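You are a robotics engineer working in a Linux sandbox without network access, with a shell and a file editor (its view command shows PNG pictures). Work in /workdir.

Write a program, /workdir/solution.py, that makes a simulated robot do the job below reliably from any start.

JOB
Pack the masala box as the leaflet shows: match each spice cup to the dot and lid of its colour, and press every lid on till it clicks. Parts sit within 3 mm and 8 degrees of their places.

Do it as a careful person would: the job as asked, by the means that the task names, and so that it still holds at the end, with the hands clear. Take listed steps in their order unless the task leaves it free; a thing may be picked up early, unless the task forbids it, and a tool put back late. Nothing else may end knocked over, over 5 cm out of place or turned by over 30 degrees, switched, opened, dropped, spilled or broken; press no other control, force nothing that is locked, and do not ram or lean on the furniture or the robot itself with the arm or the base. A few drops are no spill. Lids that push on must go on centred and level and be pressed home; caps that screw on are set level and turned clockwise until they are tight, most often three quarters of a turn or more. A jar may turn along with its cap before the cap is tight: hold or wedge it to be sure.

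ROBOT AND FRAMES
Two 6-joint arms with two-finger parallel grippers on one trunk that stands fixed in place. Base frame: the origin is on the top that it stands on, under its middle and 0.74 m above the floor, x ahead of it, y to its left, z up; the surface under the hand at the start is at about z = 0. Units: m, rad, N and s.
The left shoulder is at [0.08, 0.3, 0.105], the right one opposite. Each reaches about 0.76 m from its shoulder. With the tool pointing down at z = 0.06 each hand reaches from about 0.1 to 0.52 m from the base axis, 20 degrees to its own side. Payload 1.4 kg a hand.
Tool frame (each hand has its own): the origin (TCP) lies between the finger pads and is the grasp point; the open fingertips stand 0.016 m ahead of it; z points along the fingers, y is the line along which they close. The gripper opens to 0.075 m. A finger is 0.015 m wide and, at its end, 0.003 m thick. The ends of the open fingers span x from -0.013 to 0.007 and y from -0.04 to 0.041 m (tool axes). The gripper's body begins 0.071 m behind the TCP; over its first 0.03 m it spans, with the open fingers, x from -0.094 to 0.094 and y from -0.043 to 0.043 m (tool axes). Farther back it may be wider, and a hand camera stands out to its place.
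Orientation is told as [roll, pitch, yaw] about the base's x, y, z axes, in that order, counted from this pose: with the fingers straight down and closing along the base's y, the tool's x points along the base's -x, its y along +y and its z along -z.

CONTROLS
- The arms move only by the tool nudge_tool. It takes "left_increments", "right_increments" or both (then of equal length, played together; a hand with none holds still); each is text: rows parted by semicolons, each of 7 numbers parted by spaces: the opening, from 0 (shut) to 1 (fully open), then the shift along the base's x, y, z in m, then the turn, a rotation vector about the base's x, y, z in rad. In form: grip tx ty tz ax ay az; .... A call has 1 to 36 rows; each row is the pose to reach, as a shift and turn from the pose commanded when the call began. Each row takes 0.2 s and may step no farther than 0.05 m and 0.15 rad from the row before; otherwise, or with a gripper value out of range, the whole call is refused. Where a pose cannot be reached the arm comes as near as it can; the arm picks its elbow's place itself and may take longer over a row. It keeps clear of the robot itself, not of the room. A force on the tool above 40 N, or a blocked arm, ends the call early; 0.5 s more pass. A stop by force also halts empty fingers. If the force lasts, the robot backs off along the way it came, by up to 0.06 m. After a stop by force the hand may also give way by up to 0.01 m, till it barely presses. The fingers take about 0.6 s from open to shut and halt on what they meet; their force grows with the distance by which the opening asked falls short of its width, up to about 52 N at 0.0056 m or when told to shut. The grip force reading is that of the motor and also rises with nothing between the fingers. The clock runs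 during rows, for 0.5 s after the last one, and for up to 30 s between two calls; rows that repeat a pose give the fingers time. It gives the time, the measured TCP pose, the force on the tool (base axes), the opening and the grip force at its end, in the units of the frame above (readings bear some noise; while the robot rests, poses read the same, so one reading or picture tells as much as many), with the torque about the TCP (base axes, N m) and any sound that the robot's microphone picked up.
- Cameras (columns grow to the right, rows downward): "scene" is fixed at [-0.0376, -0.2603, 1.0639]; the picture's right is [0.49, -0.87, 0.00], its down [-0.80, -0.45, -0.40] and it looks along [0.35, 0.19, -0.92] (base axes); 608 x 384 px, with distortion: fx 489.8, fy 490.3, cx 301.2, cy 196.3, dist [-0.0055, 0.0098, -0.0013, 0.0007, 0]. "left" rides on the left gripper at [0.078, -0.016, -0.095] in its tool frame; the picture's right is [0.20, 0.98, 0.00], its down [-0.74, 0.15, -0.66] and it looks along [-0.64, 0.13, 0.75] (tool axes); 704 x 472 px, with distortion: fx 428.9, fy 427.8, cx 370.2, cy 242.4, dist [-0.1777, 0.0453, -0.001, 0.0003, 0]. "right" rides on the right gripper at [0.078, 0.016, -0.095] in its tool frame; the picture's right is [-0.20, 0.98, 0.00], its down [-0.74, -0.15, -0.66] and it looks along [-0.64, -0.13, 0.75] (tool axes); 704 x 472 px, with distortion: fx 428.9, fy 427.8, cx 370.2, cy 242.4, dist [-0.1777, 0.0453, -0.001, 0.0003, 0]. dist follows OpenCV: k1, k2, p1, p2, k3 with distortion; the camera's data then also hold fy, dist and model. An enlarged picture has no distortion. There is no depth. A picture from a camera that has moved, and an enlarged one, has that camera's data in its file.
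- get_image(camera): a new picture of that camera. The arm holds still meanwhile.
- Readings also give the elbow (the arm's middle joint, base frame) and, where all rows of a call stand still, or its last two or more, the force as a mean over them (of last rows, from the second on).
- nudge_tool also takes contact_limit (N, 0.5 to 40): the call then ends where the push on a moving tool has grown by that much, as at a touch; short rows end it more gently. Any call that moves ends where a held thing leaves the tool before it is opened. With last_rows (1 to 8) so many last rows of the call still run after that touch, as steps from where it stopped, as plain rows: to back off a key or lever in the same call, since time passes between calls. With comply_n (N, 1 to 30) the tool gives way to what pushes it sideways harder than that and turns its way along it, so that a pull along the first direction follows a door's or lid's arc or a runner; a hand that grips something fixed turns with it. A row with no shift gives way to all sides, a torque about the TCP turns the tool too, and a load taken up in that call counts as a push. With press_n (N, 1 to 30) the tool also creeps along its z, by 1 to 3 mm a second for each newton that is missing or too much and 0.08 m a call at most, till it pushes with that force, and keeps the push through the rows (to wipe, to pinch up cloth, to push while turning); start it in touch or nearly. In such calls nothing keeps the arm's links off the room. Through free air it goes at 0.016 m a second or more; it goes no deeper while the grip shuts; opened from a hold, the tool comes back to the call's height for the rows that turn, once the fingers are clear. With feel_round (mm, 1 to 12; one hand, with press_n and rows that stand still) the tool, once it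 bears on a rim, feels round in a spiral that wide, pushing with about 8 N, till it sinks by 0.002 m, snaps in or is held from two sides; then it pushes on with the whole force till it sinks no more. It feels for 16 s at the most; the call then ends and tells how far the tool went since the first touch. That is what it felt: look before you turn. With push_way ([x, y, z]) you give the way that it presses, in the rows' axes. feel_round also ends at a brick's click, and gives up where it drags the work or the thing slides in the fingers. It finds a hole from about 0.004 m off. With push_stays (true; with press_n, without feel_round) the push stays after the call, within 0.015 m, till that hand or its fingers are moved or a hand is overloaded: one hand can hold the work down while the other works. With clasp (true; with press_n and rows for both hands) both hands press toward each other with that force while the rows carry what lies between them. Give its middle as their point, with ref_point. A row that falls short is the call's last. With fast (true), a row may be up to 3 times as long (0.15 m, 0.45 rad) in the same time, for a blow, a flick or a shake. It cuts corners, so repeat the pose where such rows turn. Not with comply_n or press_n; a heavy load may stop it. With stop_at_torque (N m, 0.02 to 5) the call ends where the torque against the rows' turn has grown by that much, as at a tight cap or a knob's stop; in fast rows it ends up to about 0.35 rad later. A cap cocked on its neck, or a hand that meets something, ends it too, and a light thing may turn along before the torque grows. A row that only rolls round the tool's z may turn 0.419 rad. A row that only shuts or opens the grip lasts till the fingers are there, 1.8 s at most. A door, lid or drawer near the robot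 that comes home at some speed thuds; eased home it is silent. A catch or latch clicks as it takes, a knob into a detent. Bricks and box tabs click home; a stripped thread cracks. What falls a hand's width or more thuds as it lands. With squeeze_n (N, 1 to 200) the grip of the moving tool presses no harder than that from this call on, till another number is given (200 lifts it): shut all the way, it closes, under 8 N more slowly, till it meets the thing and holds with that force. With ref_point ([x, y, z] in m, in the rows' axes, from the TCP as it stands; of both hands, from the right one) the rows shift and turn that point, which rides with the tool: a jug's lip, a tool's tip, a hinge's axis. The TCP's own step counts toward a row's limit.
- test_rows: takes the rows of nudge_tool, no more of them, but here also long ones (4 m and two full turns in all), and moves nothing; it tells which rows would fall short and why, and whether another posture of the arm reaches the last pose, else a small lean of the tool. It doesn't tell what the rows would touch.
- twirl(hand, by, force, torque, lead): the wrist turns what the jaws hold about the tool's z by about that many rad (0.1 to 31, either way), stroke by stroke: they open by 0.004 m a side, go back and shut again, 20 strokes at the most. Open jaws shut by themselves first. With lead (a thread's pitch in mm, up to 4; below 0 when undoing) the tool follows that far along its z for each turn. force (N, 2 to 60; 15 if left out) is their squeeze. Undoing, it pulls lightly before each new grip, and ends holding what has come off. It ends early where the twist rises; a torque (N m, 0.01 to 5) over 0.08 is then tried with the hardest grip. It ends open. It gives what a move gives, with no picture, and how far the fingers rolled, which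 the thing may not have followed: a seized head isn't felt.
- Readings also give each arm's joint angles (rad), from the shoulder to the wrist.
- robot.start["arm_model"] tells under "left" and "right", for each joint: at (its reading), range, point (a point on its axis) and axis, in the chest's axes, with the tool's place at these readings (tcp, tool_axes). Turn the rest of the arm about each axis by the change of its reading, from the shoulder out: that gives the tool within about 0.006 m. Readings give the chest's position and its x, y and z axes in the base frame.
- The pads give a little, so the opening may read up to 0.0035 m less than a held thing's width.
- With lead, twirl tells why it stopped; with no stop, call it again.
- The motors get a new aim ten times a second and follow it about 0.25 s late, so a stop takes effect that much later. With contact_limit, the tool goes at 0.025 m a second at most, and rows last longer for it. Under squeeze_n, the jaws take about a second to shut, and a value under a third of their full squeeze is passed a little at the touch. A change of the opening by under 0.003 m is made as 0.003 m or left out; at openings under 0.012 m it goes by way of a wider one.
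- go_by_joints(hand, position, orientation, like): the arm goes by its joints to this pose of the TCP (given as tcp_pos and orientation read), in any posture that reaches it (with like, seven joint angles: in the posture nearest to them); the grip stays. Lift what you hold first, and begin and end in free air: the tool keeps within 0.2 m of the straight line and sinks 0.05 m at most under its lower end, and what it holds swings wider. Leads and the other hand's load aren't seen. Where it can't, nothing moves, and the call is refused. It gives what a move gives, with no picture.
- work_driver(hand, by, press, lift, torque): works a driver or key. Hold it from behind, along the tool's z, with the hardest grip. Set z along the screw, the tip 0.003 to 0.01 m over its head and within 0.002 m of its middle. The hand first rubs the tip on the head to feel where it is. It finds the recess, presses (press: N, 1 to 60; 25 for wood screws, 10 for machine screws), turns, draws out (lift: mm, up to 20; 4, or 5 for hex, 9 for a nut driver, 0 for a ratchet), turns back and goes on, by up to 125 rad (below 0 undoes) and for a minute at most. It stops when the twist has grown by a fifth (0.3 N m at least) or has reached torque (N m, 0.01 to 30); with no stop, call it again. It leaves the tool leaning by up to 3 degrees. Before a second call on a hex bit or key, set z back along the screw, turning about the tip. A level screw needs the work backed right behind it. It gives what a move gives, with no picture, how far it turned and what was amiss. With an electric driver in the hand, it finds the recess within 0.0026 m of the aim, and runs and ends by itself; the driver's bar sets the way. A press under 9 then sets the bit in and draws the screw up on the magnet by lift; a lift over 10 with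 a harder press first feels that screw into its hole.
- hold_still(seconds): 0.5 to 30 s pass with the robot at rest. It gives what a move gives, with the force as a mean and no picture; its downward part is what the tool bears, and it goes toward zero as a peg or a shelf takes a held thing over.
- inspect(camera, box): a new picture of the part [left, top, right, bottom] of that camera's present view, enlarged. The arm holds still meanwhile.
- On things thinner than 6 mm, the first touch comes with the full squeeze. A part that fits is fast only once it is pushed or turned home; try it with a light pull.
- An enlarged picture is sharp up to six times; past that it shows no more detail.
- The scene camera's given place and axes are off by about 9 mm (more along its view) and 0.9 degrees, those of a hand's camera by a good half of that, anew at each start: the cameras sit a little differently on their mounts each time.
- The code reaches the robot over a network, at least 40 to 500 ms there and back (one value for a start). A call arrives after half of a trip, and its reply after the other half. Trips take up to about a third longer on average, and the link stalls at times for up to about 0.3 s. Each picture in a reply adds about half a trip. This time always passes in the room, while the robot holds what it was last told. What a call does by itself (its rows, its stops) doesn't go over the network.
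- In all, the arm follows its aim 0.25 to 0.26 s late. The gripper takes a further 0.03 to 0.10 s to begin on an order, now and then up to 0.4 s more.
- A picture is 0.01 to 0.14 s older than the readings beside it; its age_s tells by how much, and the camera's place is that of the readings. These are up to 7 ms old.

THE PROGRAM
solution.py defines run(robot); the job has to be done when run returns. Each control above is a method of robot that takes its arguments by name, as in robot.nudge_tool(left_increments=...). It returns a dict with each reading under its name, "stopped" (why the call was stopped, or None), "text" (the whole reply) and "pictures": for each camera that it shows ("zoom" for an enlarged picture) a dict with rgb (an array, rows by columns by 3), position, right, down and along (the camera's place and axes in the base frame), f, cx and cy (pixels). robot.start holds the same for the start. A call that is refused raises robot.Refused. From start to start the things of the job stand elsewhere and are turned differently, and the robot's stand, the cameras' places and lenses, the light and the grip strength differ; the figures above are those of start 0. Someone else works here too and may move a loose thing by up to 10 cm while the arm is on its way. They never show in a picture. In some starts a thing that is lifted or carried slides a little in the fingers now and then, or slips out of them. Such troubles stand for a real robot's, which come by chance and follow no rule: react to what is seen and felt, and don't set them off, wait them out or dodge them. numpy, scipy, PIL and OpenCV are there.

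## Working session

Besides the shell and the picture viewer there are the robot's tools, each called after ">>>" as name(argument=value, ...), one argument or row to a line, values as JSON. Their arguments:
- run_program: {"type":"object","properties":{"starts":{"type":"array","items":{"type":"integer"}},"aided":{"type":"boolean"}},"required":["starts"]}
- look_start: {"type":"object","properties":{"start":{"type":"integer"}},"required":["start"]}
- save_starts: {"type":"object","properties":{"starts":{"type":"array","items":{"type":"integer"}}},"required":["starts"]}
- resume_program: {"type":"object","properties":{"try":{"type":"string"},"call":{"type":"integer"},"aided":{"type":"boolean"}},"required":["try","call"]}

Start 0 reads:
clock: 0.0
left_tcp_pos: [0.3993, 0.2974, 0.1192]
left_orientation: [-0.007, -0.009, 0.005]
left_ft_force: [-0.4, -0.1, -0.3]
left_ft_torque: [0.01, -0.01, -0.01]
left_width: 0.075
left_grasp_force: 0.2
left_joint angles: [0.003, 0.428, 0.0, 1.326, 1.379, 1.566, 0.009]
left_elbow: [0.1891, 0.299, 0.345]
right_tcp_pos: [0.3984, -0.2979, 0.1309]
right_orientation: [0.004, -0.003, -0.005]
right_ft_force: [-0.2, 0.3, -0.3]
right_ft_torque: [0.02, 0.0, 0.01]
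right_width: 0.075
right_grasp_force: 0.0
right_joint angles: [0.003, 0.433, 0.0, 1.272, 1.433, 1.567, 0.009]
right_elbow: [0.191, -0.2989, 0.3449]
chest position: [0.0001, -0.0001, 0.1051]
chest axes: [[1.0, 0.0, 0.0], [0.0, 1.0, 0.0], [0.0, 0.0, 1.0]]
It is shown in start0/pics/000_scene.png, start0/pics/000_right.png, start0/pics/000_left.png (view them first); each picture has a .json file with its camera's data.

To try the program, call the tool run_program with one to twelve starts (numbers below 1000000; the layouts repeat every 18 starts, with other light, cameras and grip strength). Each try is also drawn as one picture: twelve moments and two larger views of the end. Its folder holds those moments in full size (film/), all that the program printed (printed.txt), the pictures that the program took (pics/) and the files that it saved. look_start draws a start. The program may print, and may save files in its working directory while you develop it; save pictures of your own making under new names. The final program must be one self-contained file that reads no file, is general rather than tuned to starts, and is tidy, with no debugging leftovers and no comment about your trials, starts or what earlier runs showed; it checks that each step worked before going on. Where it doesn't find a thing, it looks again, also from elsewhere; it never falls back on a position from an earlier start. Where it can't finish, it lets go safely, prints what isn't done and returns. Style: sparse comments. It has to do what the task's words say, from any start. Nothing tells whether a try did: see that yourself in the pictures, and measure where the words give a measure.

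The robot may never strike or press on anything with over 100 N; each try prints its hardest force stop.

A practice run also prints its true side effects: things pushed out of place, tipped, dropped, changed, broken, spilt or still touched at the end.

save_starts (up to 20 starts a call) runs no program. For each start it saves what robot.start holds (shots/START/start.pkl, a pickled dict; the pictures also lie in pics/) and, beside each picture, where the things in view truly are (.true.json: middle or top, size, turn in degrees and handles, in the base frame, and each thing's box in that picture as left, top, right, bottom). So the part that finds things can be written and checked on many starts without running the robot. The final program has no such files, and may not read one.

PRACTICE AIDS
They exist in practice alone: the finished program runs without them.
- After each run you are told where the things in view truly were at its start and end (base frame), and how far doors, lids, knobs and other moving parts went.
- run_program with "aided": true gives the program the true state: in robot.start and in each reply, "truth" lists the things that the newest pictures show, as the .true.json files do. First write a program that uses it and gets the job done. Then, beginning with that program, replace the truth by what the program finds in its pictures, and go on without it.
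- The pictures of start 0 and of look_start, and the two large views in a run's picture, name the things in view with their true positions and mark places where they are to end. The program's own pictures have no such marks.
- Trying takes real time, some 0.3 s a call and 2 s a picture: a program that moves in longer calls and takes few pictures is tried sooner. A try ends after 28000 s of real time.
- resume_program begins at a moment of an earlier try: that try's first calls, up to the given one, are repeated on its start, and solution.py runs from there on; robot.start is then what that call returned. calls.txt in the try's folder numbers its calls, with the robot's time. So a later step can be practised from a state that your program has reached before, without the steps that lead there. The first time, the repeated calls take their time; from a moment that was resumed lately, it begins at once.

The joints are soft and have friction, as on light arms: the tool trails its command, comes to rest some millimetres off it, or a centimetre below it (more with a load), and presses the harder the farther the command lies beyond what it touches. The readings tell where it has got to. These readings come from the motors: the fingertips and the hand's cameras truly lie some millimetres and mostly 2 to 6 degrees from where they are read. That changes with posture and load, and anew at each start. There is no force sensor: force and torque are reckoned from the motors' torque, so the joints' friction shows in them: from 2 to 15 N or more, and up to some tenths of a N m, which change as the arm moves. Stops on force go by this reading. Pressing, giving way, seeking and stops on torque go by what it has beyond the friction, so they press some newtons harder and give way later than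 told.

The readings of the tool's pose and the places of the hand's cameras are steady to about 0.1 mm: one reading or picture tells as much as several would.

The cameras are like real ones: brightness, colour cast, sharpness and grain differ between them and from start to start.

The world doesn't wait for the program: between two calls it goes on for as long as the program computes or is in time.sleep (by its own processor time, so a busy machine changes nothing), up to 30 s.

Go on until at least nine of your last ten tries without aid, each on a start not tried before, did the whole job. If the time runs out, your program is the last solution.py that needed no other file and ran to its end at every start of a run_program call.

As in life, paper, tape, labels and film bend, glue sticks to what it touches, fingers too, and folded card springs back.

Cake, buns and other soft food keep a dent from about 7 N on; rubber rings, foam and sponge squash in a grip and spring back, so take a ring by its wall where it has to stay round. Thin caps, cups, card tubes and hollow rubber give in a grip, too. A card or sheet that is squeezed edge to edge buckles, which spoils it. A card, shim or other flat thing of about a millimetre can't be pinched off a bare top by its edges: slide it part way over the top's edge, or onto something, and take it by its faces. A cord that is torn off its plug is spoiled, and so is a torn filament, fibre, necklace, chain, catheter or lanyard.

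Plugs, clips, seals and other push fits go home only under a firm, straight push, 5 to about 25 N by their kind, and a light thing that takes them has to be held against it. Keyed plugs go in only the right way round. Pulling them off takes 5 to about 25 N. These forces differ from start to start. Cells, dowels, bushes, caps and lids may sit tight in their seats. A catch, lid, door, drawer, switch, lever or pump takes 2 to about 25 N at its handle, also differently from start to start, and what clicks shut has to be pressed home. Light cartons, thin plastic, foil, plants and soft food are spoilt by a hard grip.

```bash
cd /workdir; ls -laR . | head -50; cat start0/pics/*.json; nproc; python3 -V; pip list 2>/dev/null
```

```text
.:
total 16
drwxr-xr-x  4 agent agent 4096 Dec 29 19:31 .
drwxr-xr-x 22 root  root  4096 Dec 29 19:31 ..
drwxr-xr-x  2 agent agent 4096 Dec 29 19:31 pics
drwxr-xr-x  3 agent agent 4096 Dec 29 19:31 start0

./pics:
total 8
drwxr-xr-x 2 agent agent 4096 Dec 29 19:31 .
drwxr-xr-x 4 agent agent 4096 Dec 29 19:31 ..

./start0:
total 12
drwxr-xr-x 3 agent agent 4096 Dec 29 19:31 .
drwxr-xr-x 4 agent agent 4096 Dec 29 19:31 ..
drwxr-xr-x 2 agent agent 4096 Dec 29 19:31 pics

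./start0/pics:
total 1312
drwxr-xr-x 2 agent agent   4096 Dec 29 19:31 .
drwxr-xr-x 3 agent agent   4096 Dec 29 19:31 ..
-rw-r--r-- 1 agent agent    275 Jan  1  1970 000_left.json
-rw-r--r-- 1 agent agent 453751 Jan  1  1970 000_left.png
-rw-r--r-- 1 agent agent    276 Jan  1  1970 000_right.json
-rw-r--r-- 1 agent agent 487297 Jan  1  1970 000_right.png
-rw-r--r-- 1 agent agent    279 Jan  1  1970 000_scene.json
-rw-r--r-- 1 agent agent 379976 Jan  1  1970 000_scene.png
{"position": [0.321, 0.2816, 0.2128], "right": [-0.2078, 0.9781, -0.0089], "down": [0.7309, 0.1613, 0.6632], "along": [0.6501, 0.1313, -0.7485], "f": 428.9, "cx": 370.2, "cy": 242.4, "fy": 427.8, "dist": [-0.1777, 0.0453, -0.001, 0.0003, 0], "model": "radial", "age_s": 0.04}{"position": [0.3204, -0.283, 0.226], "right": [0.2077, 0.9782, 0.0038], "down": [0.7344, -0.1584, 0.6599], "along": [0.6462, -0.1343, -0.7513], "f": 428.9, "cx": 370.2, "cy": 242.4, "fy": 427.8, "dist": [-0.1777, 0.0453, -0.001, 0.0003, 0], "model": "radial", "age_s": 0.036}{"position": [-0.0376, -0.2603, 1.0639], "right": [0.4857, -0.8741, 0.0], "down": [-0.8017, -0.4455, -0.3984], "along": [0.3483, 0.1935, -0.9172], "f": 489.8, "cx": 301.2, "cy": 196.3, "fy": 490.3, "dist": [-0.0055, 0.0098, -0.0013, 0.0007, 0], "model": "radial", "age_s": 0.106}2
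Python 3.13.15
```

View /workdir/start0/pics/000_scene.png

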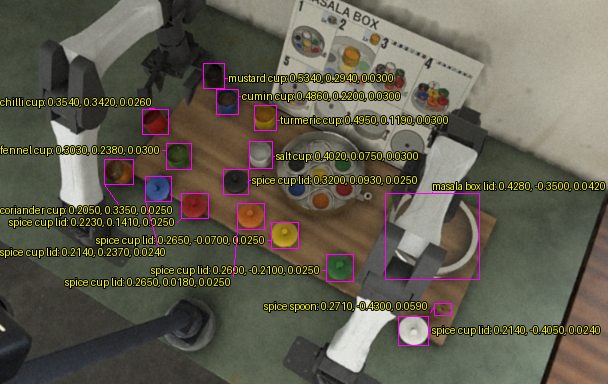

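View /workdir/start0/pics/000_right.png

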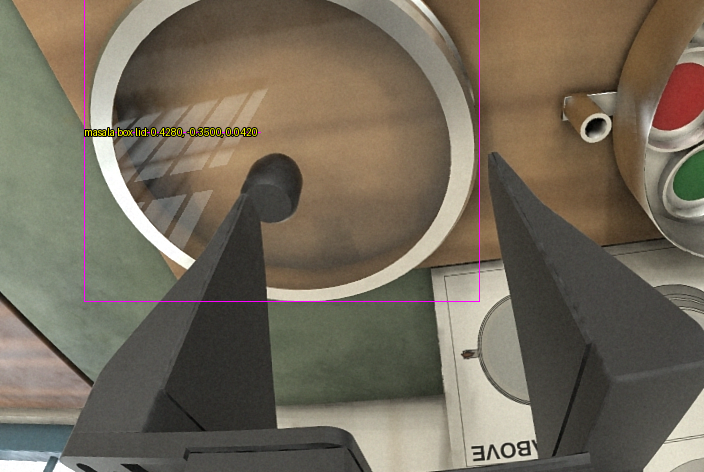

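View /workdir/start0/pics/000_left.png

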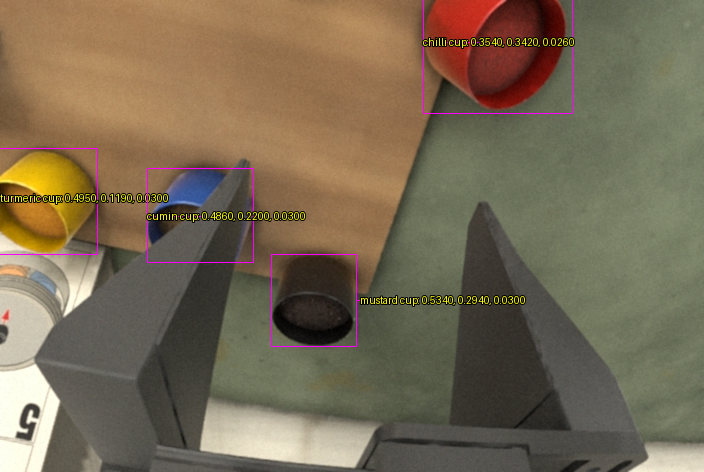

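>>> save_starts(
  starts=[0,1,2,3,4,5,6,7,8,9,10,11,12,13,14,15,16,17],
)

```text
shots/0: start.pkl, pics/000_scene.true.json, pics/000_right.true.json, pics/000_left.true.json
shots/1: start.pkl, pics/000_scene.true.json, pics/000_right.true.json, pics/000_left.true.json
shots/2: start.pkl, pics/000_scene.true.json, pics/000_right.true.json, pics/000_left.true.json
shots/3: start.pkl, pics/000_scene.true.json, pics/000_right.true.json, pics/000_left.true.json
shots/4: start.pkl, pics/000_scene.true.json, pics/000_right.true.json, pics/000_left.true.json
shots/5: start.pkl, pics/000_scene.true.json, pics/000_right.true.json, pics/000_left.true.json
shots/6: start.pkl, pics/000_scene.true.json, pics/000_right.true.json, pics/000_left.true.json
shots/7: start.pkl, pics/000_scene.true.json, pics/000_right.true.json, pics/000_left.true.json
shots/8: start.pkl, pics/000_scene.true.json, pics/000_right.true.json, pics/000_left.true.json
shots/9: start.pkl, pics/000_scene.true.json, pics/000_right.true.json, pics/000_left.true.json
shots/10: start.pkl, pics/000_scene.true.json, pics/000_right.true.json, pics/000_left.true.json
shots/11: start.pkl, pics/000_scene.true.json, pics/000_right.true.json, pics/000_left.true.json
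shots/12: start.pkl, pics/000_scene.true.json, pics/000_right.true.json, pics/000_left.true.json
shots/13: start.pkl, pics/000_scene.true.json, pics/000_right.true.json, pics/000_left.true.json
shots/14: start.pkl, pics/000_scene.true.json, pics/000_right.true.json, pics/000_left.true.json
shots/15: start.pkl, pics/000_scene.true.json, pics/000_right.true.json, pics/000_left.true.json
shots/16: start.pkl, pics/000_scene.true.json, pics/000_right.true.json, pics/000_left.true.json
shots/17: start.pkl, pics/000_scene.true.json, pics/000_right.true.json, pics/000_left.true.json
```

```bash
cd /workdir; ls -R shots | head -40; cat shots/0/pics/*scene*.true.json; python3 -c "
import numpy,scipy,cv2,PIL;print(numpy.__version__,scipy.__version__,cv2.__version__,PIL.__version__)
import importlib
for m in ['matplotlib','sklearn','skimage','torch','numba','mujoco']:
    try: importlib.import_module(m);print(m,'ok')
    except Exception as e: print(m,'no')
"; free -g; which gcc g++ cc
```

```text
shots:
0
1
10
11
12
13
14
15
16
17
2
3
4
5
6
7
8
9

shots/0:
pics
start.pkl

shots/0/pics:
000_left.json
000_left.png
000_left.true.json
000_right.json
000_right.png
000_right.true.json
000_scene.json
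000_scene.png
000_scene.true.json

shots/1:
pics
start.pkl

shots/1/pics:
{"time_s": 0.0, "things": [{"name": "turmeric cup", "centre": [0.495, 0.119, 0.03], "size": [0.052, 0.052, 0.036], "yaw": -111.0, "tilt": 0, "foot_top_z": [0.012, 0.048], "box": [254, 105, 276, 130]}, {"name": "chilli cup", "centre": [0.354, 0.342, 0.026], "size": [0.052, 0.052, 0.036], "yaw": 5.0, "tilt": 25, "foot_top_z": [-0.002, 0.055], "box": [142, 109, 168, 134]}, {"name": "fennel cup", "centre": [0.303, 0.238, 0.03], "size": [0.052, 0.052, 0.036], "yaw": 50.0, "tilt": 0, "foot_top_z": [0.012, 0.048], "box": [166, 143, 191, 169]}, {"name": "salt cup", "centre": [0.402, 0.075, 0.03], "size": [0.052, 0.052, 0.036], "yaw": 14.0, "tilt": 0, "foot_top_z": [0.012, 0.048], "box": [249, 141, 272, 168]}, {"name": "mustard cup", "centre": [0.534, 0.294, 0.03], "size": [0.052, 0.052, 0.036], "yaw": -78.0, "tilt": 0, "foot_top_z": [0.012, 0.048], "box": [203, 63, 224, 88]}, {"name": "cumin cup", "centre": [0.486, 0.22, 0.03], "size": [0.052, 0.052, 0.036], "yaw": 98.0, "tilt": 0, "foot_top_z": [0.012, 0.048], "box": [216, 89, 238, 114]}, {"name": "coriander cup", "centre": [0.205, 0.335, 0.025], "size": [0.052, 0.052, 0.036], "yaw": 128.0, "tilt": 21, "foot_top_z": [-0.004, 0.055], "box": [104, 159, 133, 184]}, {"name": "spice spoon", "centre": [0.271, -0.43, 0.059], "size": [0.025, 0.009, 0.094], "yaw": -90.0, "tilt": 0, "foot_top_z": [0.012, 0.106], "box": [434, 303, 451, 315]}, {"name": "spice cup lid", "centre": [0.265, -0.07, 0.025], "size": [0.058, 0.058, 0.026], "yaw": -90.0, "tilt": 0, "foot_top_z": [0.012, 0.038], "box": [271, 222, 298, 248]}, {"name": "spice cup lid", "centre": [0.223, 0.141, 0.025], "size": [0.058, 0.058, 0.026], "yaw": -78.0, "tilt": 0, "foot_top_z": [0.012, 0.038], "box": [181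, 193, 208, 218]}, {"name": "spice cup lid", "centre": [0.26, -0.21, 0.025], "size": [0.058, 0.058, 0.026], "yaw": -131.0, "tilt": 0, "foot_top_z": [0.012, 0.038], "box": [326, 254, 353, 281]}, {"name": "spice cup lid", "centre": [0.214, -0.405, 0.024], "size": [0.058, 0.058, 0.026], "yaw": -172.0, "tilt": 24, "foot_top_z": [-0.001, 0.049], "box": [398, 316, 428, 345]}, {"name": "spice cup lid", "centre": [0.32, 0.093, 0.025], "size": [0.058, 0.058, 0.026], "yaw": -172.0, "tilt": 0, "foot_top_z": [0.012, 0.038], "box": [223, 169, 248, 194]}, {"name": "spice cup lid", "centre": [0.214, 0.237, 0.024], "size": [0.058, 0.058, 0.026], "yaw": 101.0, "tilt": 24, "foot_top_z": [-0.002, 0.05], "box": [145, 176, 171, 201]}, {"name": "spice cup lid", "centre": [0.265, 0.018, 0.025], "size": [0.058, 0.058, 0.026], "yaw": -90.0, "tilt": 0, "foot_top_z": [0.012, 0.038], "box": [237, 203, 264, 229]}, {"name": "masala box lid", "centre": [0.428, -0.35, 0.042], "size": [0.21, 0.21, 0.06], "yaw": -90.0, "tilt": 0, "foot_top_z": [0.012, 0.072], "box": [385, 193, 479, 279]}]}2.3.5 1.16.1 4.12.0 12.3.0
matplotlib no
sklearn no
skimage no
torch no
numba no
mujoco ok
               total        used        free      shared  buff/cache   available
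Mem:               3           0           3           0           0           3
Swap:              0           0           0which: no gcc in (/usr/local/sbin:/usr/local/bin:/usr/sbin:/usr/bin:/sbin:/bin)
which: no g++ in (/usr/local/sbin:/usr/local/bin:/usr/sbin:/usr/bin:/sbin:/bin)
which: no cc in (/usr/local/sbin:/usr/local/bin:/usr/sbin:/usr/bin:/sbin:/bin)
```

```bash
cd /workdir; mkdir -p tmp; python3 -c "
import cv2,numpy as np,pickle
for k in range(3):
    ims=[cv2.imread(f'shots/{i}/pics/000_scene.png') for i in range(6*k,6*k+6)]
    print([i.shape for i in ims])
    ims=[cv2.resize(i,(912,576),interpolation=cv2.INTER_CUBIC) for i in ims]
    cv2.imwrite(f'tmp/m{k}.png',np.vstack([np.hstack(ims[2*r:2*r+2]) for r in range(3)]))
s=pickle.load(open('shots/0/start.pkl','rb'))
for k,v in s.items():
    if k!='pictures': print(k,repr(v))
for k,v in s['pictures'].items(): print(k,{a:b for a,b in v.items() if a!='rgb'})
"
```

```text
[(384, 608, 3), (384, 608, 3), (384, 608, 3), (384, 608, 3), (384, 608, 3), (384, 608, 3)]
[(384, 608, 3), (384, 608, 3), (384, 608, 3), (384, 608, 3), (384, 608, 3), (384, 608, 3)]
[(384, 608, 3), (384, 608, 3), (384, 608, 3), (384, 608, 3), (384, 608, 3), (384, 608, 3)]
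stopped None
text 'clock: 0.0\nleft_tcp_pos: [0.3993, 0.2974, 0.1192]\nleft_orientation: [-0.007, -0.009, 0.005]\nleft_ft_force: [-0.4, -0.1, -0.3]\nleft_ft_torque: [0.01, -0.01, -0.01]\nleft_width: 0.075\nleft_grasp_force: 0.2\nleft_joint angles: [0.003, 0.428, 0.0, 1.326, 1.379, 1.566, 0.009]\nleft_elbow: [0.1891, 0.299, 0.345]\nright_tcp_pos: [0.3984, -0.2979, 0.1309]\nright_orientation: [0.004, -0.003, -0.005]\nright_ft_force: [-0.2, 0.3, -0.3]\nright_ft_torque: [0.02, 0.0, 0.01]\nright_width: 0.075\nright_grasp_force: 0.0\nright_joint angles: [0.003, 0.433, 0.0, 1.272, 1.433, 1.567, 0.009]\nright_elbow: [0.191, -0.2989, 0.3449]\nchest position: [0.0001, -0.0001, 0.1051]\nchest axes: [[1.0, 0.0, 0.0], [0.0, 1.0, 0.0], [0.0, 0.0, 1.0]]'
clock 0.0
left_tcp_pos [0.3993, 0.2974, 0.1192]
left_orientation [-0.007, -0.009, 0.005]
left_ft_force [-0.4, -0.1, -0.3]
left_ft_torque [0.01, -0.01, -0.01]
left_width 0.075
left_grasp_force 0.2
left_joint angles [0.003, 0.428, 0.0, 1.326, 1.379, 1.566, 0.009]
left_elbow [0.1891, 0.299, 0.345]
right_tcp_pos [0.3984, -0.2979, 0.1309]
right_orientation [0.004, -0.003, -0.005]
right_ft_force [-0.2, 0.3, -0.3]
right_ft_torque [0.02, 0.0, 0.01]
right_width 0.075
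right_grasp_force 0.0
right_joint angles [0.003, 0.433, 0.0, 1.272, 1.433, 1.567, 0.009]
right_elbow [0.191, -0.2989, 0.3449]
chest position [0.0001, -0.0001, 0.1051]
chest axes [[1.0, 0.0, 0.0], [0.0, 1.0, 0.0], [0.0, 0.0, 1.0]]
arm_model {'left': {'at': [0.00367, 0.42691, 0.0, 1.32593, 1.37951, 1.56469, 0.00873], 'range': [[-2.58309, 3.01942], [-1.53589, 2.05949], [0.0, 0.0], [0.03491, 3.05433], [-1.53589, 1.53589], [0.03491, 3.10669], [-2.05949, 2.05949]], 'point': [[0.06, 0.3, -0.0409], [0.08, 0.2999, 0.0], [0.08, 0.2999, 0.0], [0.1893, 0.2995, 0.2403], [0.4411, 0.2986, 0.255], [0.4813, 0.2985, 0.1813], [0.4422, 0.2984, 0.1457]], 'axis': [[0.0, 0.0, -1.0], [0.0037, 1.0, 0.0], [0.0, 0.0, 0.0], [0.0037, 1.0, 0.0], [0.0037, 1.0, 0.0], [1.0, -0.0037, 0.0093], [-0.0093, 0.0061, 0.9999]], 'slides': [False, False, False, False, False, False, False], 'tcp': [0.3994, 0.2974, 0.0143], 'tool_axes': [[-0.9999, -0.0051, -0.0092], [-0.0051, 1.0, -0.0062], [0.0093, -0.0061, -0.9999]]}, 'right': {'at': [0.00367, 0.43232, 0.0, 1.27235, 1.43309, 1.56713, 0.00855], 'range': [[-2.58309, 3.01942], [-1.53589, 2.05949], [0.0, 0.0], [0.03491, 3.05433], [-1.53589, 1.53589], [0.03491, 3.10669], [-2.05949, 2.05949]], 'point': [[0.06, -0.3, -0.0409], [0.08, -0.2999, 0.0], [0.08, -0.2999, 0.0], [0.1906, -0.2995, 0.2397], [0.4414, -0.2986, 0.2665], [0.4812, -0.2984, 0.1926], [0.4419, -0.2984, 0.1572]], 'axis': [[0.0, 0.0, 1.0], [-0.0037, 1.0, 0.0], [0.0, 0.0, 0.0], [-0.0037, 1.0, 0.0], [-0.0037, 1.0, 0.0], [-1.0, -0.0037, -0.0038], [0.0038, 0.0037, -1.0]], 'slides': [False, False, False, False, False, False, False], 'tcp': [0.3984, -0.2978, 0.026], 'tool_axes': [[-1.0, 0.0049, -0.0038], [0.0049, 1.0, 0.0037], [0.0038, 0.0037, -1.0]]}}
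scene {'position': array([-0.0376, -0.2603,  1.0639]), 'right': array([ 0.4857, -0.8741,  0.    ]), 'down': array([-0.8017, -0.4455, -0.3984]), 'along': array([ 0.3483,  0.1935, -0.9172]), 'f': 489.8, 'cx': 301.2, 'cy': 196.3, 'fy': 490.3, 'dist': array([-0.0055,  0.0098, -0.0013,  0.0007,  0.    ]), 'model': 'radial', 'age_s': 0.106}
right {'position': array([ 0.3204, -0.283 ,  0.226 ]), 'right': array([0.2077, 0.9782, 0.0038]), 'down': array([ 0.7344, -0.1584,  0.6599]), 'along': array([ 0.6462, -0.1343, -0.7513]), 'f': 428.9, 'cx': 370.2, 'cy': 242.4, 'fy': 427.8, 'dist': array([-0.1777,  0.0453, -0.001 ,  0.0003,  0.    ]), 'model': 'radial', 'age_s': 0.036}
left {'position': array([0.321 , 0.2816, 0.2128]), 'right': array([-0.2078,  0.9781, -0.0089]), 'down': array([0.7309, 0.1613, 0.6632]), 'along': array([ 0.6501,  0.1313, -0.7485]), 'f': 428.9, 'cx': 370.2, 'cy': 242.4, 'fy': 427.8, 'dist': array([-0.1777,  0.0453, -0.001 ,  0.0003,  0.    ]), 'model': 'radial', 'age_s': 0.04}
```

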